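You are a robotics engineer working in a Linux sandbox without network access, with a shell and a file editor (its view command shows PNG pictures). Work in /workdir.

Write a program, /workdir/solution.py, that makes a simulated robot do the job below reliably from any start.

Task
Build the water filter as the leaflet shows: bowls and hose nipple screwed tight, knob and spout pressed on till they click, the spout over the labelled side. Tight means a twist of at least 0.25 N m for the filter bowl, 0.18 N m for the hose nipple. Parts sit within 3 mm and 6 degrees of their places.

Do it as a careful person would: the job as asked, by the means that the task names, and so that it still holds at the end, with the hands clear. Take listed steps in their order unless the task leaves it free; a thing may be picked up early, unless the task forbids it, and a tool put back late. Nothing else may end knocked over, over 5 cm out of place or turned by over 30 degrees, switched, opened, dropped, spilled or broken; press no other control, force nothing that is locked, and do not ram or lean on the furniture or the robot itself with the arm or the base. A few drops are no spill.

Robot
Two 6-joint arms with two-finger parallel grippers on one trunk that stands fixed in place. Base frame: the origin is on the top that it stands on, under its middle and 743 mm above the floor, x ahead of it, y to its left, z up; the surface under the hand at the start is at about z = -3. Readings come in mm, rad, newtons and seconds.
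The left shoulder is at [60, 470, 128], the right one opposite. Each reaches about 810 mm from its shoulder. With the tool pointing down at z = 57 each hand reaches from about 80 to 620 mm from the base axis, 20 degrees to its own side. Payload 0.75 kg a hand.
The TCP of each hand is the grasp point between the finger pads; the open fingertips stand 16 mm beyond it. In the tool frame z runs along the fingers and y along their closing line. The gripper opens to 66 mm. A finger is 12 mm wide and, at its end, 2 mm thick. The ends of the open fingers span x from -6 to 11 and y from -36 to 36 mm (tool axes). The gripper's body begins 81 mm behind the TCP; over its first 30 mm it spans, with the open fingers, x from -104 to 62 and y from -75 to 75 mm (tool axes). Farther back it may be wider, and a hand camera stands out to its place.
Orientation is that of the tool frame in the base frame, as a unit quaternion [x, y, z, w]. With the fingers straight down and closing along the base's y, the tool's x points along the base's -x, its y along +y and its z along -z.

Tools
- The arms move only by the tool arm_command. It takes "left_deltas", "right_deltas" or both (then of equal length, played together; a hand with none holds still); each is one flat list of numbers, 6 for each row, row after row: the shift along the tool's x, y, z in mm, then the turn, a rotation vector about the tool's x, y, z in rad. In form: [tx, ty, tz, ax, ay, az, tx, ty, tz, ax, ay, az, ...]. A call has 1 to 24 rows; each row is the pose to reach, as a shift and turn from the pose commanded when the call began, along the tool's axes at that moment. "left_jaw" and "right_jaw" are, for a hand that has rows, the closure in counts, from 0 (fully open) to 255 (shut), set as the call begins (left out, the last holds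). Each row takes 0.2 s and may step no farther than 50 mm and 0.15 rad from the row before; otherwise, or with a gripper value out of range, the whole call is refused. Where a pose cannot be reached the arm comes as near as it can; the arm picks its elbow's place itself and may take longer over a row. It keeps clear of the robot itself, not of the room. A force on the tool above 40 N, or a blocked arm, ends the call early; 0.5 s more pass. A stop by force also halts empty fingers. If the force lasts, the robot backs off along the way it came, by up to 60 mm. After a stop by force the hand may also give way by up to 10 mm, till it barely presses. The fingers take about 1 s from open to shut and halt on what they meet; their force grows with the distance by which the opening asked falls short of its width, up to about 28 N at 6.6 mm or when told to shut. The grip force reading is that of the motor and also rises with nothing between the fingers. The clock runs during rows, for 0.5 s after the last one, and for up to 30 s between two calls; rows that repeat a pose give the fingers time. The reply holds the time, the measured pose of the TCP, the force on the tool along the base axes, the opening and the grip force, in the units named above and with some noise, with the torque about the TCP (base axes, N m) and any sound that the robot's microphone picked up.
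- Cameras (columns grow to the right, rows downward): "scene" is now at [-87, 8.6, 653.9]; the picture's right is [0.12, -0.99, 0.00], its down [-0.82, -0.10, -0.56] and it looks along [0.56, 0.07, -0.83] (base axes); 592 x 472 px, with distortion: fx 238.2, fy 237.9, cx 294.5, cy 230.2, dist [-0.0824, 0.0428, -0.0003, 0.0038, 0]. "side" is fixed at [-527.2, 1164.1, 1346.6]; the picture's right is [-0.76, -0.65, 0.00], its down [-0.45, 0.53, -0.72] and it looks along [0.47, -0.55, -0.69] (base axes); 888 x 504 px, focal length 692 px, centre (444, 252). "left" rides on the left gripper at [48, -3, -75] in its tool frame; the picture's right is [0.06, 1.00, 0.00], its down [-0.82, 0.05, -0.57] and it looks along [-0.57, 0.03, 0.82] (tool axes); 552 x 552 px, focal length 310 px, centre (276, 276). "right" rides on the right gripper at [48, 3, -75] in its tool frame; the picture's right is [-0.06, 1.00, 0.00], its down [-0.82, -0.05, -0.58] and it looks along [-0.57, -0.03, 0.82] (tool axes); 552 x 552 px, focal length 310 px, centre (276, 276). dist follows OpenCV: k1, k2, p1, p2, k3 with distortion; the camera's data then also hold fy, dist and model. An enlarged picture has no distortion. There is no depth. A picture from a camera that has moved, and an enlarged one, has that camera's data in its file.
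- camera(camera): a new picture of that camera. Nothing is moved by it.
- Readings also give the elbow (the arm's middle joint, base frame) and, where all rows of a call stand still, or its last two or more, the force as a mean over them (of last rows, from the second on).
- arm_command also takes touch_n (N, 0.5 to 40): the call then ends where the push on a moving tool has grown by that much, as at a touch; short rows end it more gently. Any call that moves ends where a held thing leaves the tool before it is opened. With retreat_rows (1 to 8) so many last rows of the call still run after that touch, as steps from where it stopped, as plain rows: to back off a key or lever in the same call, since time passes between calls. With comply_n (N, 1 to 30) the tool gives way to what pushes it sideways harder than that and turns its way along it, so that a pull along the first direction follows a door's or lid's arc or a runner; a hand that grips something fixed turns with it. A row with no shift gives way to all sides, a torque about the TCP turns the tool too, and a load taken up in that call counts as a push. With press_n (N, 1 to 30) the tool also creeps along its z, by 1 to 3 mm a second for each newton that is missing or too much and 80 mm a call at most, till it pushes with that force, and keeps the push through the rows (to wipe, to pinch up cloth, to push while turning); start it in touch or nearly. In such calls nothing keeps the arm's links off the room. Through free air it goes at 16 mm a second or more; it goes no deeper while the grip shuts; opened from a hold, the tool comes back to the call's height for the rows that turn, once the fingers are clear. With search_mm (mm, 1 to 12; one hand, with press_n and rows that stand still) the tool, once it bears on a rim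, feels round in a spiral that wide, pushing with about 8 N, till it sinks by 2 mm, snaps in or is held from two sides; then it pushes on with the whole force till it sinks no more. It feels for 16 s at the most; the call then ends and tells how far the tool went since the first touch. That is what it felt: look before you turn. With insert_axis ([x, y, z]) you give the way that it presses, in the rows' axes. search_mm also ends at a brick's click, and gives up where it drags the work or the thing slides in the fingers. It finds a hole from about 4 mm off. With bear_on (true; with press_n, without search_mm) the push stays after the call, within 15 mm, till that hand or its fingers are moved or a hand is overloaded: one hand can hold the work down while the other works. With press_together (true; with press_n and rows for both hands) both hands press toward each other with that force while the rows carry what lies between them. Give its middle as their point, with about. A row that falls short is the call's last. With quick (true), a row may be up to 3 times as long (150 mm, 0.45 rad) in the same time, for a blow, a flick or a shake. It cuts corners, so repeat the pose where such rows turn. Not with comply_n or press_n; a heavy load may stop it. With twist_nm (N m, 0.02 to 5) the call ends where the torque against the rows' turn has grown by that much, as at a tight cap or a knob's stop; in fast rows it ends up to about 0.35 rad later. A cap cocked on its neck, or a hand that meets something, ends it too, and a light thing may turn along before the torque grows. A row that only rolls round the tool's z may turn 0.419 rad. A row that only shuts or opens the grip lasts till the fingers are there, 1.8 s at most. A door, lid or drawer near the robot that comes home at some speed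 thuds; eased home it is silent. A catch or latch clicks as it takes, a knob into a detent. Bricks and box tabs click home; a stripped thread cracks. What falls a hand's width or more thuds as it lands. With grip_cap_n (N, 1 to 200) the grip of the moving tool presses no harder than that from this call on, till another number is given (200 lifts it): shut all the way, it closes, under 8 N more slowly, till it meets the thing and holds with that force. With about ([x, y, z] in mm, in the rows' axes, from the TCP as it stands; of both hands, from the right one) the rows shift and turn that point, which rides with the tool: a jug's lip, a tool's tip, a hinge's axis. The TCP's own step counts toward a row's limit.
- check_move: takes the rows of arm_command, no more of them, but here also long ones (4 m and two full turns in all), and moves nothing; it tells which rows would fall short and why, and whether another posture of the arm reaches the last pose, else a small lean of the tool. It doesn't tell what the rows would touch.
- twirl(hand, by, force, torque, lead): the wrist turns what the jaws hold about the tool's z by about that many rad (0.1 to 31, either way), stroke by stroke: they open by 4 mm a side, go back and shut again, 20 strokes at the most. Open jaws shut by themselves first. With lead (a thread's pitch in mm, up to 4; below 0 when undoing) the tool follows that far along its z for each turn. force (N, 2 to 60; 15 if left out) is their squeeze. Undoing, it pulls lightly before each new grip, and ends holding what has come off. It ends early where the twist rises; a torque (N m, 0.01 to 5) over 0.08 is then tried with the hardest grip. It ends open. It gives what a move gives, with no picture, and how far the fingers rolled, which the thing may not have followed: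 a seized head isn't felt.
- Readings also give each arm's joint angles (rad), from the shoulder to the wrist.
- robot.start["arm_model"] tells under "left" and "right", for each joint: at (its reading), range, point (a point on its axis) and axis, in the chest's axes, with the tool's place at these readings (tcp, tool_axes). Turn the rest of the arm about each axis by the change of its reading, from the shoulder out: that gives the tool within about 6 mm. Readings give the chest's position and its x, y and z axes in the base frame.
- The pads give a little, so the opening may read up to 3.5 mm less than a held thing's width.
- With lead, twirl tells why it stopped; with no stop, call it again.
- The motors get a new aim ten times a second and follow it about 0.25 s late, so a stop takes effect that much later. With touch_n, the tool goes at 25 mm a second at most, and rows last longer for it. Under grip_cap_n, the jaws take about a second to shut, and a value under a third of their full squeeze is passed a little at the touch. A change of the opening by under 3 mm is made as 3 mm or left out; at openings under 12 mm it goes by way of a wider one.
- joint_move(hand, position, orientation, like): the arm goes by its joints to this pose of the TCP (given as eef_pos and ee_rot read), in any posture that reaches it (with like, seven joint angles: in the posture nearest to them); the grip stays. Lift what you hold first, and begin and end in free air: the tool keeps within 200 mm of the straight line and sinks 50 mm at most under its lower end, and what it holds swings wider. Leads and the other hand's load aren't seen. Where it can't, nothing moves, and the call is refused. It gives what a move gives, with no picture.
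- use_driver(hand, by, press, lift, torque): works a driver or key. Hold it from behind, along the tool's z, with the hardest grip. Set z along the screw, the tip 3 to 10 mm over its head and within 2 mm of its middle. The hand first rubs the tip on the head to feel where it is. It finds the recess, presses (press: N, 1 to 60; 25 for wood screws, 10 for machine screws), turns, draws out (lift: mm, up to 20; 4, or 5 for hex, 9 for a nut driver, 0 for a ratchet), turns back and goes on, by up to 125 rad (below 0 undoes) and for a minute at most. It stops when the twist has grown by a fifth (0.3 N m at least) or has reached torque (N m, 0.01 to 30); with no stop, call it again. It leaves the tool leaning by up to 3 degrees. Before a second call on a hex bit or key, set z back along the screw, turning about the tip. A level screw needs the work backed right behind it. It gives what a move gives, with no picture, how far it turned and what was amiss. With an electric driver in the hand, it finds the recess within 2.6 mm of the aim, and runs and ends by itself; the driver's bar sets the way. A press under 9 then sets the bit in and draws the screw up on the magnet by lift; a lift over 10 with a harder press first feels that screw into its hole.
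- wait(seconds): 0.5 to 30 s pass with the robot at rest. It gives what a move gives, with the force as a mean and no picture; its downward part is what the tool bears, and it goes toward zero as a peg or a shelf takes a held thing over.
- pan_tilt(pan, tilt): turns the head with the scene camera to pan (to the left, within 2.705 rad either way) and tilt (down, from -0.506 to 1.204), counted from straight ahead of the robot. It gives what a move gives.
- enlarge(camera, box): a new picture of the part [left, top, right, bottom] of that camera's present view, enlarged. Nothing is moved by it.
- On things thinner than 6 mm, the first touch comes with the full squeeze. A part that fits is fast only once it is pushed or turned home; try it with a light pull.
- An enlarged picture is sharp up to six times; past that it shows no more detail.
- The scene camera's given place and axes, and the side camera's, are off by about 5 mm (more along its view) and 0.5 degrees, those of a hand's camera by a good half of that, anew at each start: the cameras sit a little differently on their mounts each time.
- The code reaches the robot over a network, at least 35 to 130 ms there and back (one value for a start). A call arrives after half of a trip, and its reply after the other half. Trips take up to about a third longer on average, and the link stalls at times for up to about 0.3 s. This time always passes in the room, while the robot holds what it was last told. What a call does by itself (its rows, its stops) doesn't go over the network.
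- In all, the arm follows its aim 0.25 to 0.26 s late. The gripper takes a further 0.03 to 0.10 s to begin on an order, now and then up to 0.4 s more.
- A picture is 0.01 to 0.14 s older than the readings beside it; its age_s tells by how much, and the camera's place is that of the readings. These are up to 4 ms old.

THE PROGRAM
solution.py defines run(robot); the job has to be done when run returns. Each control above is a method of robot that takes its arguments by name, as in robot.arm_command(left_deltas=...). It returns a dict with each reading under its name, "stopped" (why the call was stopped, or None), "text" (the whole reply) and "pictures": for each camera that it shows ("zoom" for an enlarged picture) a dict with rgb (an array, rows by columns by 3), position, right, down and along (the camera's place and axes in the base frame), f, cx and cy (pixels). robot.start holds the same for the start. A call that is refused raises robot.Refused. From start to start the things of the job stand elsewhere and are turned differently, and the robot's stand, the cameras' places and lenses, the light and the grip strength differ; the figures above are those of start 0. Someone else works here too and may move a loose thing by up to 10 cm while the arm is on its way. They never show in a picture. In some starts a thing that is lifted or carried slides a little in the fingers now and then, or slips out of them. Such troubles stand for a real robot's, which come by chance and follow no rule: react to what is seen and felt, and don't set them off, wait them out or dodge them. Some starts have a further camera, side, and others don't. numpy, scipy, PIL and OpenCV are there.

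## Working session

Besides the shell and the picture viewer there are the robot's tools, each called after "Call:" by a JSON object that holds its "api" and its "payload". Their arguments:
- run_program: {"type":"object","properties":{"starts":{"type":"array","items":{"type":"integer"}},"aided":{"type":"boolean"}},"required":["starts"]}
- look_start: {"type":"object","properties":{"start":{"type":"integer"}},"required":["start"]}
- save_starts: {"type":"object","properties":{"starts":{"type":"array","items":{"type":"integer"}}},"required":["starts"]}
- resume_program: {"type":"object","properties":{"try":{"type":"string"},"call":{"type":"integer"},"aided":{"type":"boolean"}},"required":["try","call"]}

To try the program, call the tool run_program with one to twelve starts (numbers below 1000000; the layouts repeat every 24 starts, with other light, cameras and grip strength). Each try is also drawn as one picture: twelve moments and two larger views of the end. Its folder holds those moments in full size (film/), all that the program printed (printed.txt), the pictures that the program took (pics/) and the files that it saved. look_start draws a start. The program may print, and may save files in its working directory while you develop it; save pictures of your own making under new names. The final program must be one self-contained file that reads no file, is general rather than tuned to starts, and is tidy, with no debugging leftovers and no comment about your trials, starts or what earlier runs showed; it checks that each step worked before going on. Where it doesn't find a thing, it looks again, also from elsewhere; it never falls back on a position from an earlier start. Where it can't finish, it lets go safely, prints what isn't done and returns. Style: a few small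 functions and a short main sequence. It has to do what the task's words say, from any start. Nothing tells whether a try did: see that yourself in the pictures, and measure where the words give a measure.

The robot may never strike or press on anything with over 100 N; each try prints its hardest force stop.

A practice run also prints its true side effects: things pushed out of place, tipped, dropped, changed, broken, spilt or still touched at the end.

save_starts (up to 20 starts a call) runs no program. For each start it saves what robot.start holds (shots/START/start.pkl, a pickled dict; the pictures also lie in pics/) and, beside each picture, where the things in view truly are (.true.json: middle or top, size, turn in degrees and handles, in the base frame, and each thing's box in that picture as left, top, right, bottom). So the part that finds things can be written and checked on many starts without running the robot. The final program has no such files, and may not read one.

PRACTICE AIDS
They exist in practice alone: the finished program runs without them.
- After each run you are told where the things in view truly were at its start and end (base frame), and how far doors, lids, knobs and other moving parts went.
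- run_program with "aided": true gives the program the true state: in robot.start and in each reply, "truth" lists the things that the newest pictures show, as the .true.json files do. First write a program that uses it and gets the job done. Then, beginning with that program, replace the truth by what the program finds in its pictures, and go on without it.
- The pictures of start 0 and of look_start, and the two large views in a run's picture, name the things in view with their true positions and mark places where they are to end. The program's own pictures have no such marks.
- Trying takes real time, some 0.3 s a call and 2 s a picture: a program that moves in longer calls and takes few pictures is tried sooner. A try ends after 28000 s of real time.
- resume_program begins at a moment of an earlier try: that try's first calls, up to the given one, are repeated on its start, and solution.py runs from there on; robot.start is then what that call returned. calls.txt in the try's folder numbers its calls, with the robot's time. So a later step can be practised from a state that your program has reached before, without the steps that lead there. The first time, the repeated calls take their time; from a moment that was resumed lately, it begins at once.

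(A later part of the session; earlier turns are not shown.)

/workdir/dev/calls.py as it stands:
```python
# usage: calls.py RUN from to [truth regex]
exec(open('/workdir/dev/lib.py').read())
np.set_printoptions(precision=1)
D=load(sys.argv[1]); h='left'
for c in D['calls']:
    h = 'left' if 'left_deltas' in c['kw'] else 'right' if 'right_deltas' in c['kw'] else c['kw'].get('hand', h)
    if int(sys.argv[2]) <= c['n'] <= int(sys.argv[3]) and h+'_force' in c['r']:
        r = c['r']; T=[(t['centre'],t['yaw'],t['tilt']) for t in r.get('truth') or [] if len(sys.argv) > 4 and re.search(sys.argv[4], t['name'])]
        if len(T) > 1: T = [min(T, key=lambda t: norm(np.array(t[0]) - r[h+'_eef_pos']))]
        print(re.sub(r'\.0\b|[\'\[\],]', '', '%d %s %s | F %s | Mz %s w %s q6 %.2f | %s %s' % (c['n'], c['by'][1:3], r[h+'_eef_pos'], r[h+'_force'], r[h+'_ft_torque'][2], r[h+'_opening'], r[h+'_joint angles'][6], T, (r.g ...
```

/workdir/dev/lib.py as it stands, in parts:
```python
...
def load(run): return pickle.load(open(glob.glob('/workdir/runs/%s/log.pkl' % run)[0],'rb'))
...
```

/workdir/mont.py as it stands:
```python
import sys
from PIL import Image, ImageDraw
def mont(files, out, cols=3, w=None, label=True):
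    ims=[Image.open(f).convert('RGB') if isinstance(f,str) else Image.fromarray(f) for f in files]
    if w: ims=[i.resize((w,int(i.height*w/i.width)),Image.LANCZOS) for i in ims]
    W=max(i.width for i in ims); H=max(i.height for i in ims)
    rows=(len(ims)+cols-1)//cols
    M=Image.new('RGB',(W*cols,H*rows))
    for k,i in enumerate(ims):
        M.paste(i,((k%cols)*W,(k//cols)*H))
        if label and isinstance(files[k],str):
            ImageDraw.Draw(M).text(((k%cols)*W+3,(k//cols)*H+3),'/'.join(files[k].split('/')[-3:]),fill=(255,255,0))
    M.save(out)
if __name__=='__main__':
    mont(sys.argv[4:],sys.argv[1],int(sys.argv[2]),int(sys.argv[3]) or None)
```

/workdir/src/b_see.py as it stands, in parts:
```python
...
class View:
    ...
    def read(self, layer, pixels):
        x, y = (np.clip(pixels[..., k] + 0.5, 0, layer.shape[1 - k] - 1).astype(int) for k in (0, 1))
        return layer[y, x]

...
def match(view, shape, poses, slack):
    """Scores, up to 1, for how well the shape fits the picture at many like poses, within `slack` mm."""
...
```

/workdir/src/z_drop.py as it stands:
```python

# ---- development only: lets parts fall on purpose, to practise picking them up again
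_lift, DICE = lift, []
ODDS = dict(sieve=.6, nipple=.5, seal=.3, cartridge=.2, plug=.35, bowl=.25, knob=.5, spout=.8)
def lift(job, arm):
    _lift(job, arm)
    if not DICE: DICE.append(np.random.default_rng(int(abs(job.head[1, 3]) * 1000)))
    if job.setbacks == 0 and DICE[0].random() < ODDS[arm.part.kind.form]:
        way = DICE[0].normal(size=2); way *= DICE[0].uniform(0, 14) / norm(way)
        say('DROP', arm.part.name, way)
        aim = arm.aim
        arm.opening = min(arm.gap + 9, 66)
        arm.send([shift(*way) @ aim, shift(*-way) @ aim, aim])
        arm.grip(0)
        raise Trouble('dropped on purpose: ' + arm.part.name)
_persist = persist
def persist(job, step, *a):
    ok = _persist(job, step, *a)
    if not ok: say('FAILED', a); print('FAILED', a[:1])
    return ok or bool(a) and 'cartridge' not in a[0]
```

Call:
{"api": "run_program", "payload": {"starts": [96,97,98,99,100,101,103,104,105,107], "aided": true}}

```text
start 96: the program ran to its end; ended at 1662 s after 1079 calls; force stops 0; side effects: none; picture: runs/024_start96/film.png
truly, at the start (base frame, mm): rubber seal middle [242.0, 575.0, 16.0], turned -91.0 degrees; sediment cartridge middle [477.0, 290.0, 50.0], turned -60.0 degrees; end plug middle [95.0, -93.0, 11.0], turned -56.0 degrees; rubber seal middle [241.0, 495.0, 16.0], turned -91.0 degrees; carbon cartridge middle [475.0, 401.0, 50.0], turned -105.0 degrees; end plug middle [423.0, -52.0, 11.0], turned -90.0 degrees; rubber seal middle [239.0, 414.0, 16.0], turned -91.0 degrees; clay cartridge middle [412.0, 197.0, 50.0], turned -95.0 degrees; end plug middle [290.0, -177.0, 11.0], turned -107.0 degrees; inlet sieve middle [418.0, 310.0, 12.0], turned -73.0 degrees; filter bowl middle [416.0,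 57.0, 72.0], turned -60.0 degrees; filter bowl middle [510.0, -7.0, 72.0], turned -99.0 degrees; filter bowl middle [425.0, -155.0, 72.0], turned -55.0 degrees; hose nipple middle [345.0, 463.0, 21.0], turned -108.0 degrees; filter tap knob middle [119.0, -180.0, 9.0], turned -65.0 degrees; filter spout middle [307.0, -303.0, 107.0], turned -87.0 degrees
truly, at the end (base frame, mm): rubber seal middle [303.0, 205.0, 38.0], turned 39.0 degrees; sediment cartridge middle [305.0, 204.0, 89.0], turned -79.0 degrees; end plug middle [306.0, 203.0, 146.0], turned -16.0 degrees; rubber seal middle [292.0, 4.0, 38.0], turned -152.0 degrees; carbon cartridge middle [297.0, 104.0, 89.0], turned -154.0 degrees; end plug middle [426.0, -72.0, 10.0], turned 121.0 degrees; rubber seal middle [298.0, 104.0, 38.0], turned -153.0 degrees; clay cartridge middle [292.0, 4.0, 89.0], turned -114.0 degrees; end plug middle [297.0, 103.0, 145.0], turned -36.0 degrees; inlet sieve middle [397.0, 351.0, 7.0], turned 109.0 degrees; filter bowl middle [305.0, 205.0, 114.0], turned -81.0 degrees; filter bowl middle [298.0, 104.0, 114.0], turned -121.0 degrees; filter bowl middle [748.0, -299.0, 30.0], turned -5.0 degrees; hose nipple middle [310.0, 287.0, 71.0], turned -106.0 degrees; filter tap knob middle [313.0, -85.0, 57.0], turned -78.0 degrees; filter spout middle [220.0, -78.0, 127.0], turned -96.0 degrees
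Setback: dropped on purpose: sieve.
Setback: no sieve is within reach.
Setback: no sieve is within reach.
Setback: no sieve is within reach.
Setback: no sieve is within reach.
FAILED ('sieve',)
Setback: dropped on purpose: seal.
Setback: dropped on purpose: seal.
Setback: dropped on purpose: seal.
Setback: dropped on purpose: sediment cartridge.
Setback: dropped on purpose: plug.
Setback: no plug is within reach.
Setback: no plug is within reach.
Setback: no plug is within reach.
Setback: no plug is within reach.
FAILED ('plug',)
Setback: dropped on purpose: bowl.
Setback: dropped on purpose: bowl.
Setback: the bowl is not where it was.
Setback: no bowl is within reach.
Setback: no bowl is within reach.
Setback: no bowl is within reach.
FAILED ('bowl',)
Setback: dropped on purpose: knob.
Setback: dropped on purpose: spout.
The filter is built.
real 2481 s, cpu 475, 250 MB

start 97: the program ran to its end; ended at 1522 s after 1023 calls; force stops 0; side effects: none; picture: runs/024_start97/film.png
truly, at the start (base frame, mm): rubber seal middle [204.0, 449.0, 16.0], turned -101.0 degrees; sediment cartridge middle [445.0, 196.0, 50.0], turned -84.0 degrees; end plug middle [158.0, -170.0, 12.0], turned -129.0 degrees; rubber seal middle [190.0, 378.0, 16.0], turned -101.0 degrees; carbon cartridge middle [434.0, 345.0, 50.0], turned -87.0 degrees; end plug middle [171.0, -258.0, 12.0], turned -122.0 degrees; rubber seal middle [176.0, 307.0, 16.0], turned -101.0 degrees; clay cartridge middle [437.0, 90.0, 50.0], turned -63.0 degrees; end plug middle [332.0, -246.0, 12.0], turned -93.0 degrees; inlet sieve middle [339.0, 311.0, 13.0], turned -97.0 degrees; filter bowl middle [411.0, -118.0, 70.0], turned -98.0 degrees; filter bowl middle [531.0, -155.0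, 70.0], turned -95.0 degrees; filter bowl middle [416.0, -238.0, 70.0], turned -122.0 degrees; hose nipple middle [461.0, 280.0, 21.0], turned -61.0 degrees; filter tap knob middle [298.0, -308.0, 10.0], turned -69.0 degrees; filter spout middle [378.0, -430.0, 104.0], turned -102.0 degrees
truly, at the end (base frame, mm): rubber seal middle [282.0, -86.0, 37.0], turned 75.0 degrees; sediment cartridge middle [287.0, 108.0, 86.0], turned 163.0 degrees; end plug middle [173.0, -166.0, 11.0], turned -65.0 degrees; rubber seal middle [286.0, 10.0, 37.0], turned -163.0 degrees; carbon cartridge middle [285.0, 11.0, 86.0], turned -133.0 degrees; end plug middle [288.0, 108.0, 140.0], turned 146.0 degrees; rubber seal middle [287.0, 108.0, 37.0], turned 33.0 degrees; clay cartridge middle [283.0, -85.0, 86.0], turned -94.0 degrees; end plug middle [285.0, 12.0, 140.0], turned -94.0 degrees; inlet sieve middle [289.0, 186.0, 55.0], turned -115.0 degrees; filter bowl middle [287.0, 108.0, 111.0], turned -20.0 degrees; filter bowl middle [285.0, 11.0, 111.0], turned 60.0 degrees; filter bowl middle [283.0, -86.0, 111.0], turned 32.0 degrees; hose nipple middle [289.0, 187.0, 70.0], turned 142.0 degrees; filter tap knob middle [307.0, -170.0, 56.0], turned -131.0 degrees; filter spout middle [218.0, -167.0, 123.0], turned -92.0 degrees
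Setback: dropped on purpose: nipple.
Setback: dropped on purpose: seal.
Setback: dropped on purpose: sediment cartridge.
Setback: dropped on purpose: plug.
Setback: no plug is within reach.
Setback: no plug is within reach.
Setback: no plug is within reach.
Setback: no plug is within reach.
Setback: no plug is within reach.
FAILED ('plug',)
Setback: dropped on purpose: spout.
The filter is built.
real 2215 s, cpu 273, 236 MB

start 98: the program ran to its end; ended at 3151 s after 1628 calls; force stops 0; side effects: none; picture: runs/024_start98/film.png
truly, at the start (base frame, mm): rubber seal middle [151.0, 343.0, 9.0], turned -62.0 degrees; sediment cartridge middle [403.0, 149.0, 41.0], turned -92.0 degrees; end plug middle [119.0, -352.0, 4.0], turned -120.0 degrees; rubber seal middle [185.0, 279.0, 9.0], turned -62.0 degrees; carbon cartridge middle [396.0, 238.0, 41.0], turned -92.0 degrees; end plug middle [204.0, -365.0, 4.0], turned -105.0 degrees; rubber seal middle [219.0, 215.0, 9.0], turned -62.0 degrees; clay cartridge middle [393.0, -13.0, 41.0], turned -86.0 degrees; end plug middle [395.0, -277.0, 4.0], turned -83.0 degrees; inlet sieve middle [364.0, 96.0, 5.0], turned -93.0 degrees; filter bowl middle [471.0, -164.0, 61.0], turned -76.0 degrees; filter bowl middle [481.0, -270.0, 61.0], turned -101.0 degrees; filter bowl middle [448.0, -369.0, 61.0], turned -83.0 degrees; hose nipple middle [332.0, 251.0, 14.0], turned -80.0 degrees; filter tap knob middle [270.0, -449.0, 3.0], turned -120.0 degrees; filter spout middle [257.0, -550.0, 93.0], turned -65.0 degrees
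truly, at the end (base frame, mm): rubber seal middle [279.0, -174.0, 29.0], turned -170.0 degrees; sediment cartridge middle [280.0, 12.0, 76.0], turned -105.0 degrees; end plug middle [280.0, -80.0, 130.0], turned -111.0 degrees; rubber seal middle [278.0, -80.0, 29.0], turned -177.0 degrees; carbon cartridge middle [280.0, -80.0, 76.0], turned -91.0 degrees; end plug middle [206.0, -399.0, 4.0], turned 123.0 degrees; rubber seal middle [280.0, 13.0, 29.0], turned -167.0 degrees; clay cartridge middle [278.0, -173.0, 76.0], turned -86.0 degrees; end plug middle [280.0, 12.0, 129.0], turned 20.0 degrees; inlet sieve middle [369.0, 102.0, 1.0], turned -118.0 degrees; filter bowl middle [280.0, 12.0, 100.0], turned -178.0 degrees; filter bowl middle [278.0, -173.0, 100.0], turned 172.0 degrees; filter bowl middle [279.0, -81.0, 100.0], turned -141.0 degrees; hose nipple middle [281.0, 89.0, 60.0], turned -53.0 degrees; filter tap knob middle [302.0, -254.0, 47.0], turned -165.0 degrees; filter spout middle [217.0, -254.0, 111.0], turned -89.0 degrees
Setback: dropped on purpose: sieve.
Setback: no sieve is in sight.
Setback: no sieve is in sight.
Setback: no sieve is in sight.
Setback: no sieve is in sight.
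FAILED ('sieve',)
Setback: dropped on purpose: nipple.
Setback: the nipple is not all the way home.
Setback: the left arm was stopped: stopped in row 5 (left hand): the held thing left the tool; the commanded pose is now the measured one.
Setback: dropped on purpose: clay cartridge.
Setback: dropped on purpose: plug.
Setback: the fingers do not get round the plug.
Setback: the plug is not where it was.
Setback: no plug is within reach.
Setback: no plug is within reach.
Setback: no plug is within reach.
Setback: the plug is not where it was.
Setback: no plug is within reach.
FAILED ('plug',)
Setback: dropped on purpose: spout.
The filter is built.
real 4316 s, cpu 975, 278 MB

start 99: the program ran to its end; ended at 1758 s after 1095 calls; force stops 0; side effects: none; picture: runs/024_start99/film.png
truly, at the start (base frame, mm): rubber seal middle [196.0, 560.0, 18.0], turned -76.0 degrees; sediment cartridge middle [423.0, 387.0, 51.0], turned -93.0 degrees; end plug middle [103.0, -75.0, 12.0], turned -71.0 degrees; rubber seal middle [213.0, 492.0, 18.0], turned -76.0 degrees; carbon cartridge middle [415.0, 459.0, 51.0], turned -85.0 degrees; end plug middle [203.0, -160.0, 12.0], turned -102.0 degrees; rubber seal middle [230.0, 423.0, 18.0], turned -76.0 degrees; clay cartridge middle [398.0, 150.0, 51.0], turned -119.0 degrees; end plug middle [291.0, -197.0, 12.0], turned -97.0 degrees; inlet sieve middle [295.0, 365.0, 13.0], turned -88.0 degrees; filter bowl middle [400.0, -20.0, 72.0], turned -87.0 degrees; filter bowl middle [432.0, -125.0, 72.0], turned -97.0 degrees; filter bowl middle [447.0, -216.0, 72.0], turned -103.0 degrees; hose nipple middle [322.0, 449.0, 22.0], turned -62.0 degrees; filter tap knob middle [208.0, -226.0, 10.0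], turned -65.0 degrees; filter spout middle [381.0, -302.0, 106.0], turned -127.0 degrees
truly, at the end (base frame, mm): rubber seal middle [290.0, 203.0, 38.0], turned -140.0 degrees; sediment cartridge middle [289.0, 202.0, 88.0], turned -77.0 degrees; end plug middle [289.0, 202.0, 144.0], turned -44.0 degrees; rubber seal middle [277.0, 5.0, 38.0], turned -153.0 degrees; carbon cartridge middle [283.0, 105.0, 88.0], turned -130.0 degrees; end plug middle [284.0, 104.0, 143.0], turned -46.0 degrees; rubber seal middle [282.0, 104.0, 38.0], turned -155.0 degrees; clay cartridge middle [278.0, 5.0, 88.0], turned -146.0 degrees; end plug middle [259.0, -136.0, 12.0], turned -90.0 degrees; inlet sieve middle [293.0, 283.0, 57.0], turned -106.0 degrees; filter bowl middle [278.0, 5.0, 113.0], turned 113.0 degrees; filter bowl middle [288.0, 202.0, 113.0], turned -88.0 degrees; filter bowl middle [283.0, 104.0, 113.0], turned -5.0 degrees; hose nipple middle [292.0, 283.0, 71.0], turned -160.0 degrees; filter tap knob middle [300.0, -81.0, 57.0], turned -172.0 degrees; filter spout middle [209.0, -77.0, 125.0], turned -93.0 degrees
Setback: dropped on purpose: seal.
Setback: dropped on purpose: seal.
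Setback: dropped on purpose: sediment cartridge.
Setback: dropped on purpose: clay cartridge.
Setback: the plug is not in the hand.
Setback: dropped on purpose: plug.
Setback: the plug is not where it was.
Setback: the plug is not where it was.
Setback: the plug is not where it was.
Setback: the plug is not where it was.
FAILED ('plug',)
Setback: dropped on purpose: bowl.
Setback: the bowl is not where it was.
Setback: dropped on purpose: spout.
The filter is built.
real 2853 s, cpu 507, 244 MB

start 100: the program ran to its end; ended at 2721 s after 1297 calls; force stops 5, the hardest at 45 N; side effects: none; picture: runs/024_start100/film.png
truly, at the start (base frame, mm): rubber seal middle [266.0, 589.0, 16.0], turned -93.0 degrees; sediment cartridge middle [481.0, 284.0, 52.0], turned -56.0 degrees; end plug middle [81.0, -110.0, 12.0], turned -65.0 degrees; rubber seal middle [262.0, 510.0, 16.0], turned -93.0 degrees; carbon cartridge middle [480.0, 373.0, 52.0], turned -67.0 degrees; end plug middle [172.0, -151.0, 12.0], turned -121.0 degrees; rubber seal middle [258.0, 432.0, 16.0], turned -93.0 degrees; clay cartridge middle [398.0, 233.0, 52.0], turned -97.0 degrees; end plug middle [401.0, -176.0, 12.0], turned -85.0 degrees; inlet sieve middle [416.0, 338.0, 13.0], turned -73.0 degrees; filter bowl middle [469.0, 46.0, 73.0], turned -117.0 degrees; filter bowl middle [445.0, -96.0, 73.0], turned -68.0 degrees; filter bowl middle [495.0, -191.0, 73.0], turned -87.0 degrees; hose nipple middle [405.0, 434.0, 22.0], turned -92.0 degrees; filter tap knob middle [245.0, -200.0, 10.0], turned -102.0 degrees; filter spout middle [322.0, -333.0, 109.0], turned -121.0 degrees
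truly, at the end (base frame, mm): rubber seal middle [283.0, 218.0, 39.0], turned 41.0 degrees; sediment cartridge middle [285.0, 218.0, 90.0], turned -56.0 degrees; end plug middle [286.0, 218.0, 148.0], turned -20.0 degrees; rubber seal middle [287.0, 115.0, 39.0], turned -157.0 degrees; carbon cartridge middle [292.0, 113.0, 93.0], turned -84.0 degrees; end plug middle [301.0, 108.0, 149.0], turned -108.0 degrees; rubber seal middle [286.0, 15.0, 39.0], turned -155.0 degrees; clay cartridge middle [285.0, 15.0, 90.0], turned -121.0 degrees; end plug middle [332.0, -170.0, 11.0], turned -103.0 degrees; inlet sieve middle [411.0, 354.0, 8.0], turned -60.0 degrees; filter bowl middle [285.0, 218.0, 116.0], turned -134.0 degrees; filter bowl middle [299.0, 109.0, 118.0], turned -45.0 degrees; filter bowl middle [495.0, -191.0, 73.0], turned -87.0 degrees; hose nipple middle [284.0, 301.0, 73.0], turned 49.0 degrees; filter tap knob middle [313.0, -74.0, 58.0], turned -70.0 degrees; filter spout middle [315.0, -363.0, 15.0], turned 163.0 degrees
Setback: dropped on purpose: sieve.
Setback: no sieve is in sight.
Setback: no sieve is within reach.
Setback: no sieve is within reach.
Setback: no sieve is within reach.
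FAILED ('sieve',)
Setback: dropped on purpose: seal.
Setback: dropped on purpose: seal.
Setback: dropped on purpose: clay cartridge.
Setback: dropped on purpose: plug.
Setback: no plug is within reach.
Setback: no plug is within reach.
Setback: no plug is within reach.
Setback: no plug is within reach.
FAILED ('plug',)
Setback: dropped on purpose: bowl.
Setback: the left arm was stopped: stopped in row 2 (left hand): the force on the tool passed its limit at 40 N (the readings are from after the stop); the commanded pose is now the measured one.
Setback: the left arm was stopped: stopped in row 2 (left hand): the force on the tool passed its limit at 45 N (the readings are from after the stop); the commanded pose is now the measured one.
Setback: the left arm was stopped: stopped in row 2 (left hand): the force on the tool passed its limit at 40 N (the readings are from after the stop); the commanded pose is now the measured one.
Setback: the left arm was stopped: stopped in row 2 (left hand): the force on the tool passed its limit at 40 N (the readings are from after the stop); the commanded pose is now the measured one.
Setback: the left arm was stopped: stopped in row 2 (left hand): the force on the tool passed its limit at 40 N (the readings are from after the stop); the commanded pose is now the measured one.
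FAILED ('bowl',)
Setback: the bowl is not in the hand.
Setback: the bowl is not in the hand.
Setback: the bowl is not in the hand.
Setback: the bowl is not in the hand.
Setback: the bowl is not where it was.
FAILED ('bowl',)
Setback: dropped on purpose: knob.
Setback: dropped on purpose: spout.
Setback: no spout is in sight.
Setback: no spout is in sight.
Setback: no spout is in sight.
Setback: the spout is not where it was.
FAILED ('spout',)
The filter is built.
real 4323 s, cpu 1554, 263 MB

start 101: the program ran to its end; ended at 2021 s after 1183 calls; force stops 1, the hardest at 58 N; side effects: none; picture: runs/024_start101/film.png
truly, at the start (base frame, mm): rubber seal middle [208.0, 581.0, 15.0], turned -93.0 degrees; sediment cartridge middle [404.0, 409.0, 45.0], turned -94.0 degrees; end plug middle [149.0, 26.0, 9.0], turned -112.0 degrees; rubber seal middle [205.0, 506.0, 15.0], turned -93.0 degrees; carbon cartridge middle [421.0, 491.0, 45.0], turned -101.0 degrees; end plug middle [236.0, -157.0, 9.0], turned -98.0 degrees; rubber seal middle [201.0, 431.0, 15.0], turned -93.0 degrees; clay cartridge middle [408.0, 276.0, 45.0], turned -70.0 degrees; end plug middle [281.0, -88.0, 9.0], turned -94.0 degrees; inlet sieve middle [394.0, 356.0, 10.0], turned -79.0 degrees; filter bowl middle [384.0, 133.0, 64.0], turned -93.0 degrees; filter bowl middle [425.0, -22.0, 64.0], turned -116.0 degrees; filter bowl middle [516.0, -32.0, 64.0], turned -86.0 degrees; hose nipple middle [354.0, 501.0, 18.0], turned -66.0 degrees; filter tap knob middle [296.0, -163.0, 7.0], turned -53.0 degrees; filter spout middle [289.0, -279.0, 96.0], turned -62.0 degrees
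truly, at the end (base frame, mm): rubber seal middle [267.0, 248.0, 33.0], turned -137.0 degrees; sediment cartridge middle [266.0, 248.0, 79.0], turned -119.0 degrees; end plug middle [266.0, 247.0, 130.0], turned -81.0 degrees; rubber seal middle [267.0, 155.0, 33.0], turned -78.0 degrees; carbon cartridge middle [267.0, 156.0, 79.0], turned -160.0 degrees; end plug middle [267.0, 65.0, 130.0], turned -142.0 degrees; rubber seal middle [268.0, 67.0, 33.0], turned -152.0 degrees; clay cartridge middle [267.0, 65.0, 79.0], turned -101.0 degrees; end plug middle [267.0, 155.0, 132.0], turned 158.0 degrees; inlet sieve middle [332.0, 287.0, 5.0], turned 74.0 degrees; filter bowl middle [265.0, 248.0, 103.0], turned -163.0 degrees; filter bowl middle [267.0, 156.0, 103.0], turned 170.0 degrees; filter bowl middle [268.0, 65.0, 103.0], turned -145.0 degrees; hose nipple middle [264.0, 323.0, 64.0], turned 60.0 degrees; filter tap knob middle [293.0, -14.0, 51.0], turned -127.0 degrees; filter spout middle [209.0, -14.0, 114.0], turned -92.0 degrees
Setback: dropped on purpose: sieve.
Setback: no sieve is in sight.
Setback: no sieve is in sight.
Setback: no sieve is in sight.
Setback: no sieve is in sight.
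FAILED ('sieve',)
Setback: dropped on purpose: plug.
Setback: the right arm was stopped: stopped in row 5 (right hand): the held thing left the tool; the commanded pose is now the measured one.
Setback: dropped on purpose: spout.
Setback: the spout is not where it was.
Setback: the spout is not where it was.
Setback: the spout is not in the hand.
The filter is built.
real 3438 s, cpu 786, 252 MB

start 103: the program ran to its end; ended at 757 s after 427 calls; force stops 0; side effects: none; picture: runs/024_start103/film.png
truly, at the start (base frame, mm): rubber seal middle [269.0, 560.0, 9.0], turned -95.0 degrees; sediment cartridge middle [412.0, 349.0, 42.0], turned -121.0 degrees; end plug middle [161.0, -63.0, 4.0], turned -59.0 degrees; rubber seal middle [262.0, 486.0, 9.0], turned -95.0 degrees; carbon cartridge middle [488.0, 339.0, 42.0], turned -99.0 degrees; end plug middle [397.0, -83.0, 4.0], turned -108.0 degrees; rubber seal middle [255.0, 411.0, 9.0], turned -95.0 degrees; clay cartridge middle [423.0, 253.0, 42.0], turned -108.0 degrees; end plug middle [344.0, -166.0, 4.0], turned -92.0 degrees; inlet sieve middle [345.0, 357.0, 5.0], turned -90.0 degrees; filter bowl middle [477.0, 96.0, 62.0], turned -128.0 degrees; filter bowl middle [477.0, -33.0, 62.0], turned -104.0 degrees; filter bowl middle [457.0, -176.0, 62.0], turned -110.0 degrees; hose nipple middle [372.0, 434.0, 14.0], turned -121.0 degrees; filter tap knob middle [366.0, -219.0, 3.0], turned -84.0 degrees; filter spout middle [324.0, -317.0, 95.0], turned -60.0 degrees
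truly, at the end (base frame, mm): rubber seal middle [299.0, 211.0, 30.0], turned -139.0 degrees; sediment cartridge middle [467.0, 401.0, 13.0], turned -47.0 degrees; end plug middle [161.0, -63.0, 4.0], turned -59.0 degrees; rubber seal middle [302.0, 117.0, 30.0], turned -155.0 degrees; carbon cartridge middle [488.0, 339.0, 42.0], turned -99.0 degrees; end plug middle [397.0, -83.0, 4.0], turned -108.0 degrees; rubber seal middle [303.0, 23.0, 30.0], turned -145.0 degrees; clay cartridge middle [423.0, 253.0, 42.0], turned -108.0 degrees; end plug middle [344.0, -166.0, 4.0], turned -92.0 degrees; inlet sieve middle [352.0, 344.0, 1.0], turned -122.0 degrees; filter bowl middle [477.0, 96.0, 62.0], turned -128.0 degrees; filter bowl middle [477.0, -33.0, 62.0], turned -104.0 degrees; filter bowl middle [457.0, -176.0, 62.0], turned -110.0 degrees; hose nipple middle [297.0, 290.0, 61.0], turned 173.0 degrees; filter tap knob middle [366.0, -219.0, 3.0], turned -84.0 degrees; filter spout middle [324.0, -317.0, 95.0], turned -60.0 degrees
Setback: dropped on purpose: sieve.
Setback: no sieve is within reach.
Setback: no sieve is within reach.
Setback: no sieve is within reach.
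Setback: no sieve is within reach.
FAILED ('sieve',)
Setback: dropped on purpose: nipple.
Setback: dropped on purpose: seal.
Setback: dropped on purpose: sediment cartridge.
Setback: no sediment cartridge is within reach.
Setback: no sediment cartridge is within reach.
Setback: no sediment cartridge is within reach.
Setback: no sediment cartridge is within reach.
FAILED ('sediment cartridge',)
Not fitted: sediment cartridge, carbon cartridge, clay cartridge, plug, plug, plug, bowl, bowl, bowl, knob, spout
real 1369 s, cpu 298, 225 MB

start 104: the program ran to its end; ended at 1873 s after 1148 calls; force stops 3, the hardest at 42 N; side effects: none; picture: runs/024_start104/film.png
truly, at the start (base frame, mm): rubber seal middle [223.0, 563.0, 16.0], turned -85.0 degrees; sediment cartridge middle [378.0, 427.0, 44.0], turned -66.0 degrees; end plug middle [106.0, -34.0, 8.0], turned -66.0 degrees; rubber seal middle [230.0, 487.0, 16.0], turned -85.0 degrees; carbon cartridge middle [372.0, 500.0, 44.0], turned -89.0 degrees; end plug middle [388.0, -105.0, 8.0], turned -109.0 degrees; rubber seal middle [237.0, 411.0, 16.0], turned -85.0 degrees; clay cartridge middle [377.0, 285.0, 44.0], turned -82.0 degrees; end plug middle [295.0, -89.0, 8.0], turned -108.0 degrees; inlet sieve middle [325.0, 451.0, 9.0], turned -99.0 degrees; filter bowl middle [381.0, 123.0, 63.0], turned -101.0 degrees; filter bowl middle [458.0, 6.0, 63.0], turned -118.0 degrees; filter bowl middle [472.0, -117.0, 63.0], turned -53.0 degrees; hose nipple middle [317.0, 498.0, 18.0], turned -91.0 degrees; filter tap knob middle [364.0, -214.0, 7.0], turned -70.0 degrees; filter spout middle [218.0, -289.0, 95.0], turned -58.0 degrees
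truly, at the end (base frame, mm): rubber seal middle [271.0, 247.0, 33.0], turned -129.0 degrees; sediment cartridge middle [270.0, 247.0, 79.0], turned -85.0 degrees; end plug middle [114.0, -27.0, 9.0], turned -67.0 degrees; rubber seal middle [273.0, 67.0, 33.0], turned -146.0 degrees; carbon cartridge middle [271.0, 156.0, 79.0], turned -148.0 degrees; end plug middle [271.0, 155.0, 129.0], turned -152.0 degrees; rubber seal middle [271.0, 156.0, 33.0], turned -146.0 degrees; clay cartridge middle [274.0, 65.0, 79.0], turned -111.0 degrees; end plug middle [270.0, 246.0, 131.0], turned -77.0 degrees; inlet sieve middle [316.0, 458.0, 5.0], turned -120.0 degrees; filter bowl middle [270.0, 247.0, 102.0], turned 100.0 degrees; filter bowl middle [271.0, 156.0, 102.0], turned 68.0 degrees; filter bowl middle [273.0, 65.0, 102.0], turned 133.0 degrees; hose nipple middle [424.0, 560.0, 11.0], turned 43.0 degrees; filter tap knob middle [298.0, -13.0, 50.0], turned -146.0 degrees; filter spout middle [174.0, -267.0, 5.0], turned -143.0 degrees
Setback: dropped on purpose: sieve.
Setback: no sieve is in sight.
Setback: no sieve is in sight.
Setback: no sieve is within reach.
Setback: no sieve is within reach.
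FAILED ('sieve',)
Setback: dropped on purpose: nipple.
Setback: the nipple is not where it was.
Setback: the nipple is not where it was.
Setback: no nipple is within reach.
Setback: no nipple is within reach.
FAILED ('nipple',)
Setback: dropped on purpose: plug.
Setback: no plug is within reach.
Setback: no plug is within reach.
Setback: no plug is within reach.
Setback: no plug is within reach.
Setback: no plug is within reach.
FAILED ('plug',)
Setback: dropped on purpose: spout.
Setback: the spout is not where it was.
Setback: the right arm was stopped: stopped in row 2 (right hand): the force on the tool passed its limit at 40 N (the readings are from after the stop); the commanded pose is now the measured one.
Setback: the right arm was stopped: stopped in row 2 (right hand): the force on the tool passed its limit at 42 N (the readings are from after the stop); the commanded pose is now the measured one.
Setback: the right arm was stopped: stopped in row 2 (right hand): the force on the tool passed its limit at 41 N (the readings are from after the stop); the commanded pose is now the measured one.
FAILED ('spout',)
The filter is built.
real 3265 s, cpu 700, 254 MB

start 105: the program ran to its end; ended at 1691 s after 1055 calls; force stops 1, the hardest at 48 N; side effects: none; picture: runs/024_start105/film.png
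truly, at the start (base frame, mm): rubber seal middle [192.0, 372.0, 12.0], turned -111.0 degrees; sediment cartridge middle [417.0, 161.0, 43.0], turned -84.0 degrees; end plug middle [140.0, -262.0, 6.0], turned -118.0 degrees; rubber seal middle [167.0, 308.0, 12.0], turned -111.0 degrees; carbon cartridge middle [360.0, 293.0, 43.0], turned -80.0 degrees; end plug middle [199.0, -242.0, 6.0], turned -90.0 degrees; rubber seal middle [143.0, 243.0, 12.0], turned -111.0 degrees; clay cartridge middle [416.0, 67.0, 43.0], turned -79.0 degrees; end plug middle [382.0, -284.0, 6.0], turned -108.0 degrees; inlet sieve middle [337.0, 183.0, 7.0], turned -98.0 degrees; filter bowl middle [404.0, -142.0, 62.0], turned -100.0 degrees; filter bowl middle [460.0, -254.0, 62.0], turned -84.0 degrees; filter bowl middle [484.0, -333.0, 62.0], turned -93.0 degrees; hose nipple middle [289.0, 333.0, 16.0], turned -78.0 degrees; filter tap knob middle [131.0, -368.0, 5.0], turned -83.0 degrees; filter spout middle [448.0, -445.0, 94.0], turned -101.0 degrees
truly, at the end (base frame, mm): rubber seal middle [288.0, -137.0, 31.0], turned -9.0 degrees; sediment cartridge middle [266.0, 47.0, 78.0], turned -106.0 degrees; end plug middle [125.0, -270.0, 7.0], turned -102.0 degrees; rubber seal middle [276.0, -45.0, 31.0], turned -172.0 degrees; carbon cartridge middle [276.0, -44.0, 78.0], turned -134.0 degrees; end plug middle [266.0, 47.0, 129.0], turned 160.0 degrees; rubber seal middle [265.0, 48.0, 31.0], turned -167.0 degrees; clay cartridge middle [287.0, -136.0, 78.0], turned -133.0 degrees; end plug middle [277.0, -44.0, 129.0], turned 110.0 degrees; inlet sieve middle [340.0, 111.0, 3.0], turned -112.0 degrees; filter bowl middle [265.0, 47.0, 101.0], turned -134.0 degrees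; filter bowl middle [287.0, -137.0, 101.0], turned -79.0 degrees; filter bowl middle [276.0, -45.0, 101.0], turned -98.0 degrees; hose nipple middle [256.0, 122.0, 62.0], turned 4.0 degrees; filter tap knob middle [321.0, -213.0, 49.0], turned -152.0 degrees; filter spout middle [447.0, -408.0, 99.0], turned -144.0 degrees
Setback: dropped on purpose: sieve.
Setback: no sieve is within reach.
Setback: no sieve is within reach.
Setback: no sieve is within reach.
Setback: no sieve is within reach.
FAILED ('sieve',)
Setback: dropped on purpose: seal.
Setback: dropped on purpose: seal.
Setback: dropped on purpose: plug.
Setback: no plug is within reach.
Setback: no plug is within reach.
Setback: the plug is not where it was.
Setback: no plug is within reach.
Setback: no plug is within reach.
FAILED ('plug',)
Setback: the right arm was stopped: stopped in row 6 (right hand): the held thing left the tool; the commanded pose is now the measured one.
Setback: dropped on purpose: spout.
Setback: the right arm was stopped: stopped in row 2 (right hand): the force on the tool passed its limit at 48 N (the readings are from after the stop); the commanded pose is now the measured one.
Setback: the spout is not where it was.
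Setback: no spout is within reach.
Setback: no spout is within reach.
FAILED ('spout',)
The filter is built.
real 2857 s, cpu 539, 256 MB

start 107: the program ran to its end; ended at 1752 s after 1103 calls; force stops 0; side effects: none; picture: runs/024_start107/film.png
truly, at the start (base frame, mm): rubber seal middle [198.0, 626.0, 11.0], turned -90.0 degrees; sediment cartridge middle [381.0, 399.0, 42.0], turned -85.0 degrees; end plug middle [117.0, -36.0, 6.0], turned -82.0 degrees; rubber seal middle [197.0, 547.0, 11.0], turned -90.0 degrees; carbon cartridge middle [357.0, 505.0, 42.0], turned -104.0 degrees; end plug middle [305.0, -81.0, 6.0], turned -67.0 degrees; rubber seal middle [197.0, 468.0, 11.0], turned -90.0 degrees; clay cartridge middle [402.0, 334.0, 42.0], turned -78.0 degrees; end plug middle [221.0, -116.0, 6.0], turned -104.0 degrees; inlet sieve middle [344.0, 444.0, 7.0], turned -87.0 degrees; filter bowl middle [400.0, 125.0, 62.0], turned -70.0 degrees; filter bowl middle [524.0, 44.0, 62.0], turned -61.0 degrees; filter bowl middle [520.0, -123.0, 62.0], turned -68.0 degrees; hose nipple middle [284.0, 488.0, 15.0], turned -101.0 degrees; filter tap knob middle [297.0, -188.0, 4.0], turned -93.0 degrees; filter spout middle [192.0, -279.0, 94.0], turned -57.0 degrees
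truly, at the end (base frame, mm): rubber seal middle [273.0, 174.0, 31.0], turned 34.0 degrees; sediment cartridge middle [265.0, 264.0, 77.0], turned -95.0 degrees; end plug middle [283.0, 81.0, 129.0], turned -132.0 degrees; rubber seal middle [283.0, 82.0, 31.0], turned 35.0 degrees; carbon cartridge middle [275.0, 173.0, 77.0], turned -174.0 degrees; end plug middle [204.0, -77.0, 6.0], turned -75.0 degrees; rubber seal middle [266.0, 265.0, 31.0], turned -144.0 degrees; clay cartridge middle [284.0, 81.0, 77.0], turned -118.0 degrees; end plug middle [266.0, 264.0, 129.0], turned -68.0 degrees; inlet sieve middle [258.0, 341.0, 47.0], turned 53.0 degrees; filter bowl middle [266.0, 265.0, 100.0], turned -5.0 degrees; filter bowl middle [275.0, 173.0, 100.0], turned -11.0 degrees; filter bowl middle [284.0, 81.0, 100.0], turned 42.0 degrees; hose nipple middle [258.0, 340.0, 61.0], turned -118.0 degrees; filter tap knob middle [316.0, 5.0, 48.0], turned -12.0 degrees; filter spout middle [232.0, -2.0, 112.0], turned -88.0 degrees
Setback: dropped on purpose: seal.
Setback: dropped on purpose: seal.
Setback: dropped on purpose: plug.
Setback: dropped on purpose: plug.
Setback: no plug is within reach.
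Setback: the plug is not where it was.
Setback: the plug is not where it was.
Setback: the plug is not where it was.
FAILED ('plug',)
Setback: the plug is not where it was.
Setback: no plug is within reach.
Setback: the plug is not where it was.
Setback: dropped on purpose: spout.
The filter is built.
real 2654 s, cpu 402, 233 MB
```

```bash
cd /workdir; cat > dev/drops.py <<'EOF'
exec(open('/workdir/dev/lib.py').read())
from collections import defaultdict
R=defaultdict(list)
for run in sys.argv[1:]:
    D=load(run); last=None
    for l in open(f'/workdir/runs/{run}/log.txt'):
        m=re.match(r'\[(\d+) \d+s\]\s+take (?:\w+ )?(sieve|nipple|seal|cartridge|plug|bowl|knob|spout) (left|right)',l)
        if m: last=m.groups()
        if 'DROP' in l or 'NEWS' in l and 'left the tool' in l:
            n=int(l[1:].split()[0]); c0=next(c for c in D['calls'] if c['n']>=n and 'left_eef_pos' in c['r']); c=next(c for c in D['calls'] if c['n']>n+2 and 'table_views' in c['by'] or c['n']>n+2 and 'track_head' in c['by'])
            T=min((t for t in c['r']['truth'] if last[1] in t['name']),key=lambda t:norm(np.array(t['centre'])-c0['r'][last[2]+'_eef_pos']),default=None)
            R[last[1]].append('%s:%d%s '%(run[9:],n,'' if 'DROP' in l else ' REAL'+l.split("'")[5])+('t%d z%d'%(T['tilt'],T['centre'][2]) if T else '?'))
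for k,v in R.items(): print(k,' | '.join(v))
EOF
python dev/drops.py $(cd runs; ls -d 024_*)
```

```text
sieve 100:77 t75 z8 | 101:77 t75 z5 | 103:74 t75 z1 | 104:78 t75 z5 | 105:78 t75 z3 | 96:74 t75 z7 | 98:82 t75 z1
seal 100:252 t0 z16 | 100:326 t0 z16 | 103:317 t0 z9 | 105:263 t0 z12 | 105:311 t0 z12 | 107:190 t0 z11 | 107:291 t0 z11 | 96:214 t0 z16 | 96:264 t0 z16 | 96:321 t0 z16 | 97:256 t0 z16 | 99:190 t0 z18 | 99:239 t0 z18
cartridge 100:441 t0 z52 | 103:386 t0 z42 | 96:381 t0 z50 | 97:356 t0 z50 | 98:631 REALlift t0 z41 | 98:770 t0 z41 | 99:341 t0 z51 | 99:432 t0 z51
plug 100:564 t125 z11 | 101:576 t0 z9 | 104:551 t49 z9 | 105:503 t49 z7 | 107:456 t49 z6 | 107:543 t49 z6 | 96:582 t126 z10 | 97:494 t126 z11 | 98:853 t126 z4 | 99:586 t49 z12
bowl 100:613 t0 z73 | 101:890 REALlift t0 z64 | 105:608 REALgo t0 z62 | 96:633 t0 z72 | 96:828 t0 z114 | 99:653 t33 z77
knob 100:1027 t0 z10 | 96:916 t0 z9
spout 100:1135 t69 z15 | 101:1058 t93 z5 | 104:1030 t93 z5 | 105:972 t3 z94 | 107:1024 t1 z94 | 96:985 t4 z106 | 97:938 t4 z103 | 98:1552 t4 z93 | 99:1020 t4 z106
nipple 103:150 t0 z14 | 104:215 t90 z11 | 97:107 t0 z21 | 98:254 t90 z7
```

```bash
cd /workdir && python dev/calls.py 024_start103 385 402 sediment | cut -c1-150; ./lg 024_start103 . 200 | grep -A6 "DROP sed" | grep -v settle; echo; python dev/calls.py 024_start96 826 850 bowl | cut -c1-150;  ./lg 024_start96 . 200 | grep -A9 "828.*DROP" | grep -v settle; echo;  ./lg 024_start99 . 200 | grep -B8 -A5 "plug is not in the hand"
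```

```text
386 follow glide 412.2 349 126.5 | F -0.4 0.1 -5.3 | Mz -0.02 w 39.8 q6 0.07 | (412 350 76 -121 0) 
387 lift move 412.8 349.1 129.4 | F -0.3 -0.6 -3.5 | Mz -0.03 w 48.8 q6 0.07 | (466 400 13 -46 90) 
388 grip lift 412.8 349 129.4 | F -0.1 0.2 -3 | Mz -0.01 w 0 q6 0.07 | (467 401 13 -47 90) 
389 grip put_back 412.8 349 129.4 | F -1.1 0.7 -3 | Mz -0.03 w 0 q6 0.07 | (467 401 13 -47 90) 
390 grip clear_hands 412.8 349 129.4 | F -0.6 -0.6 -1.8 | Mz -0.06 w 10.1 q6 0.07 | (467 401 13 -47 90) 
391 follow travel 259.2 470.5 320.2 | F 1 -1.6 -1.3 | Mz 0.03 w 10.1 q6 0.00 | (467 401 13 -47 90) 
[386 686s] DROP sediment cartridge [2. 1.]
[388 688s] TROUBLE dropped on purpose: sediment cartridge ['lift', 'move', 'bring', 'fit', 'persist', 'run']
[392 693s] head fit score 0.85 [-0.7 0.21 0.23]
[400 693s] STOCK 8 [('sediment cartridge', array([491. , 437.2, 17.7]), 90)]
[400 693s] TROUBLE no sediment cartridge is within reach ['choose', 'bring', 'fit', 'persist', 'run', '<module>']
[401 693s] head fit score 0.85 [-0.7 0.22 0.23]
[409 693s] STOCK 8 []

826 grip grasp 422.8 -157.6 148.1 | F 5.3 3.7 1.3 | Mz 0 w 38.8 q6 -0.07 | (425 -155 72 -55 0) 
828 follow glide 422 -156.5 179.3 | F -2.9 -2.4 -5 | Mz -0.09 w 38.8 q6 -0.07 | (423 -153 103 -55 0) 
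829 lift move 421.4 -156.2 185 | F -6.9 -4 -3.8 | Mz -0.06 w 47.9 q6 -0.07 | (554 -272 30 -7 90) 
830 grip lift 421.4 -155.9 185.2 | F -5.2 -3 -2.9 | Mz -0.09 w 0 q6 -0.07 | (298 104 114 -121 0) 
831 grip put_back 421.4 -155.9 185.2 | F -4.4 -4.2 -2.6 | Mz -0.09 w 0 q6 -0.07 | (298 104 114 -121 0) 
832 grip clear_hands 421.6 -156 185.2 | F -5.4 -4 -2.8 | Mz 0.1 w 9.9 q6 -0.07 | (298 104 114 -121 0) 
833 follow travel 263.4 -469.3 322.1 | F 3.6 0.6 2.7 | Mz 0.05 w 9.9 q6 0.01 | (748 -299 30 -5 90) 
843 follow travel 366.4 -149.6 249.4 | F -1.4 -3 -0.6 | Mz -0.1 w 66.1 q6 -0.55 | (298 104 114 -121 0) 
845 follow travel 262.2 -471 323.7 | F 4.1 0 3.7 | Mz 0.08 w 66.1 q6 -0.01 | (748 -299 30 -5 90) 
846 follow travel 428.4 157.9 221.5 | F -6.2 6.3 -3.6 | Mz 0.01 w 66.1 q6 -0.50 | (305 205 114 -81 0) 
848 follow travel 409.2 304 270.4 | F 6.4 -4.4 1.6 | Mz 0.05 w 66.1 q6 -0.80 | (305 205 114 -81 0) 
850 follow travel 440 504.2 234.5 | F -3.5 -1.5 -2.5 | Mz 0.07 w 66.1 q6 -1.26 | (305 205 114 -81 0) 
[828 1256s] DROP bowl [13.5 2.2]
[830 1259s] TROUBLE dropped on purpose: bowl ['lift', 'move', 'bring', 'fit', 'persist', 'run']
[834 1264s] head fit score 0.66 [-0.68 0.11 0.14]
[842 1264s] STOCK 8 [('bowl', 'LOST')]
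[844 1297s] STOCK 1 [('bowl', 'LOST')]
[847 1308s] STOCK 1 [('bowl', 'LOST')]
[849 1314s] STOCK 1 [('bowl', 'LOST')]
[851 1319s] STOCK 1 [('bowl', 'LOST')]
[854 1330s] STOCK 1 [('bowl', 'LOST')]
[856 1336s] STOCK 1 [('bowl', 'LOST')]

[512 760s] head inspect score 0.76 [-0.33 0.1 0.07]
[514 760s] see inspect plug l score 0.75 0.76 moved [0.6 -0.6 0.5] tilt [-0.1 0.7] head [1.7 99.9 95.3] gap 40.3
[514 760s] === STEP 9 plug
[514 760s] take plug left [210.1 -151.2 -3.7] lean 0 cost 1.3 tilt 0.45
[516 766s] see check_place plug l score 0.75 0.76 moved [-0.5 -1. -0.4] tilt [0. 0.] head [-69. -275.2 -39.7] gap 40.3
[518 768s] see check_place plug l score 0.76 0.76 moved [-0. 0.2 0. ] tilt [0. 0.] head [-69. -275. -39.7] gap 31.2
[519 769s] settle grasp 1 [0.9 0.9 0. ]
[529 780s] settle grasp 9 [1. 0.4 -2.3]
[530 781s] TROUBLE the plug is not in the hand ['check_grip', 'grasp', 'move', 'bring', 'fit', 'persist']
[534 790s] head fit score 0.78 [-0.3 0.07 0.06]
[542 790s] STOCK 8 [('plug', array([212.5, -167.1, -3.7]), 0)]
[542 790s] take plug left [212.5 -167.1 -3.7] lean 0 cost 1.9 tilt 0.45
[545 806s] see check_place plug l score 0.77 0.77 moved [0.3 -0.9 -0.4] tilt [-0. 0.1] head [-65.1 -291.2 -39.7] gap 39.9
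[547 808s] see check_place plug l score 0.75 0.74 moved [-0.2 -0.1 0. ] tilt [-0. 0.1] head [-65.3 -291.3 -39.7] gap 31.2
```

```bash
cd /workdir && python - <<'EOF'
exec(open('dev/lib.py').read())
D=load('024_start100'); last=None
for c in D['calls']:
    T=[t for t in c['r'].get('truth') or [] if 'carbon' in t['name']]
    if T and T[0]['centre'][0]<300 and T[0]['centre'][2]<100:
        s=(T[0]['centre'],T[0]['tilt'])
        if last is None or abs(s[1]-last[1])>1: print(c['n'],c['by'][1:5],s); last=s
EOF
./lg 024_start100 'STEP|DROP|TROUB' 110 | sed -n '16,36p'
```

```text
424 ['follow', 'nudge', 'lower', 'insert'] ([285.0, 116.0, 97.0], 0)
777 ['grip', 'let_go', 'bring', 'fit'] ([292.0, 117.0, 93.0], 8)
786 ['follow', 'glide', 'wind_back', 'run_down'] ([293.0, 117.0, 93.0], 10)
810 ['follow', 'nudge', 'settle', 'wind_back'] ([295.0, 118.0, 94.0], 12)
819 ['follow', 'travel', 'go', 'park'] ([294.0, 117.0, 94.0], 10)
846 ['grip', 'clear_hands', 'fit', 'persist'] ([295.0, 118.0, 94.0], 12)
848 ['follow', 'travel', 'go', 'park'] ([294.0, 117.0, 94.0], 10)
863 ['follow', 'nudge', 'settle', 'wind_back'] ([295.0, 117.0, 94.0], 12)
873 ['follow', 'travel', 'go', 'park'] ([293.0, 116.0, 93.0], 10)
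916 ['follow', 'glide', 'grasp', 'move'] ([295.0, 115.0, 94.0], 12)
926 ['grip', 'grasp', 'move', 'bring'] ([292.0, 114.0, 93.0], 9)
948 ['follow', 'glide', 'grasp', 'move'] ([294.0, 112.0, 94.0], 12)
949 ['follow', 'nudge', 'settle', 'grasp'] ([292.0, 114.0, 93.0], 9)
[366 693s] === STEP 5 sediment cartridge
[400 733s] === STEP 6 carbon cartridge
[433 773s] === STEP 7 clay cartridge
[441 785s] DROP clay cartridge [-1.4 -7.5]
[443 788s] TROUBLE dropped on purpose: clay cartridge ['lift', 'move', 'bring', 'fit', 'persist', 'run']
[486 860s] === STEP 8 plug
[521 900s] === STEP 9 plug
[552 937s] === STEP 10 plug
[564 957s] DROP plug [0.3 -2.7]
[566 960s] TROUBLE dropped on purpose: plug ['lift', 'move', 'bring', 'fit', 'persist', 'run']
[578 966s] TROUBLE no plug is within reach ['choose', 'bring', 'fit', 'persist', 'run', '<module>']
[587 966s] TROUBLE no plug is within reach ['choose', 'bring', 'fit', 'persist', 'run', '<module>']
[596 966s] TROUBLE no plug is within reach ['choose', 'bring', 'fit', 'persist', 'run', '<module>']
[605 966s] TROUBLE no plug is within reach ['choose', 'bring', 'fit', 'persist', 'run', '<module>']
[605 966s] === STEP 11 bowl
[613 1044s] DROP bowl [1.2 -4.2]
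[615 1047s] TROUBLE dropped on purpose: bowl ['lift', 'move', 'bring', 'fit', 'persist', 'run']
[717 1203s] === STEP 12 bowl
[795 1303s] TROUBLE the left arm was stopped: stopped in row 2 (left hand): the force on the tool passed its l
[816 1332s] TROUBLE the left arm was stopped: stopped in row 2 (left hand): the force on the tool passed its l
[845 1370s] TROUBLE the left arm was stopped: stopped in row 2 (left hand): the force on the tool passed its l
```

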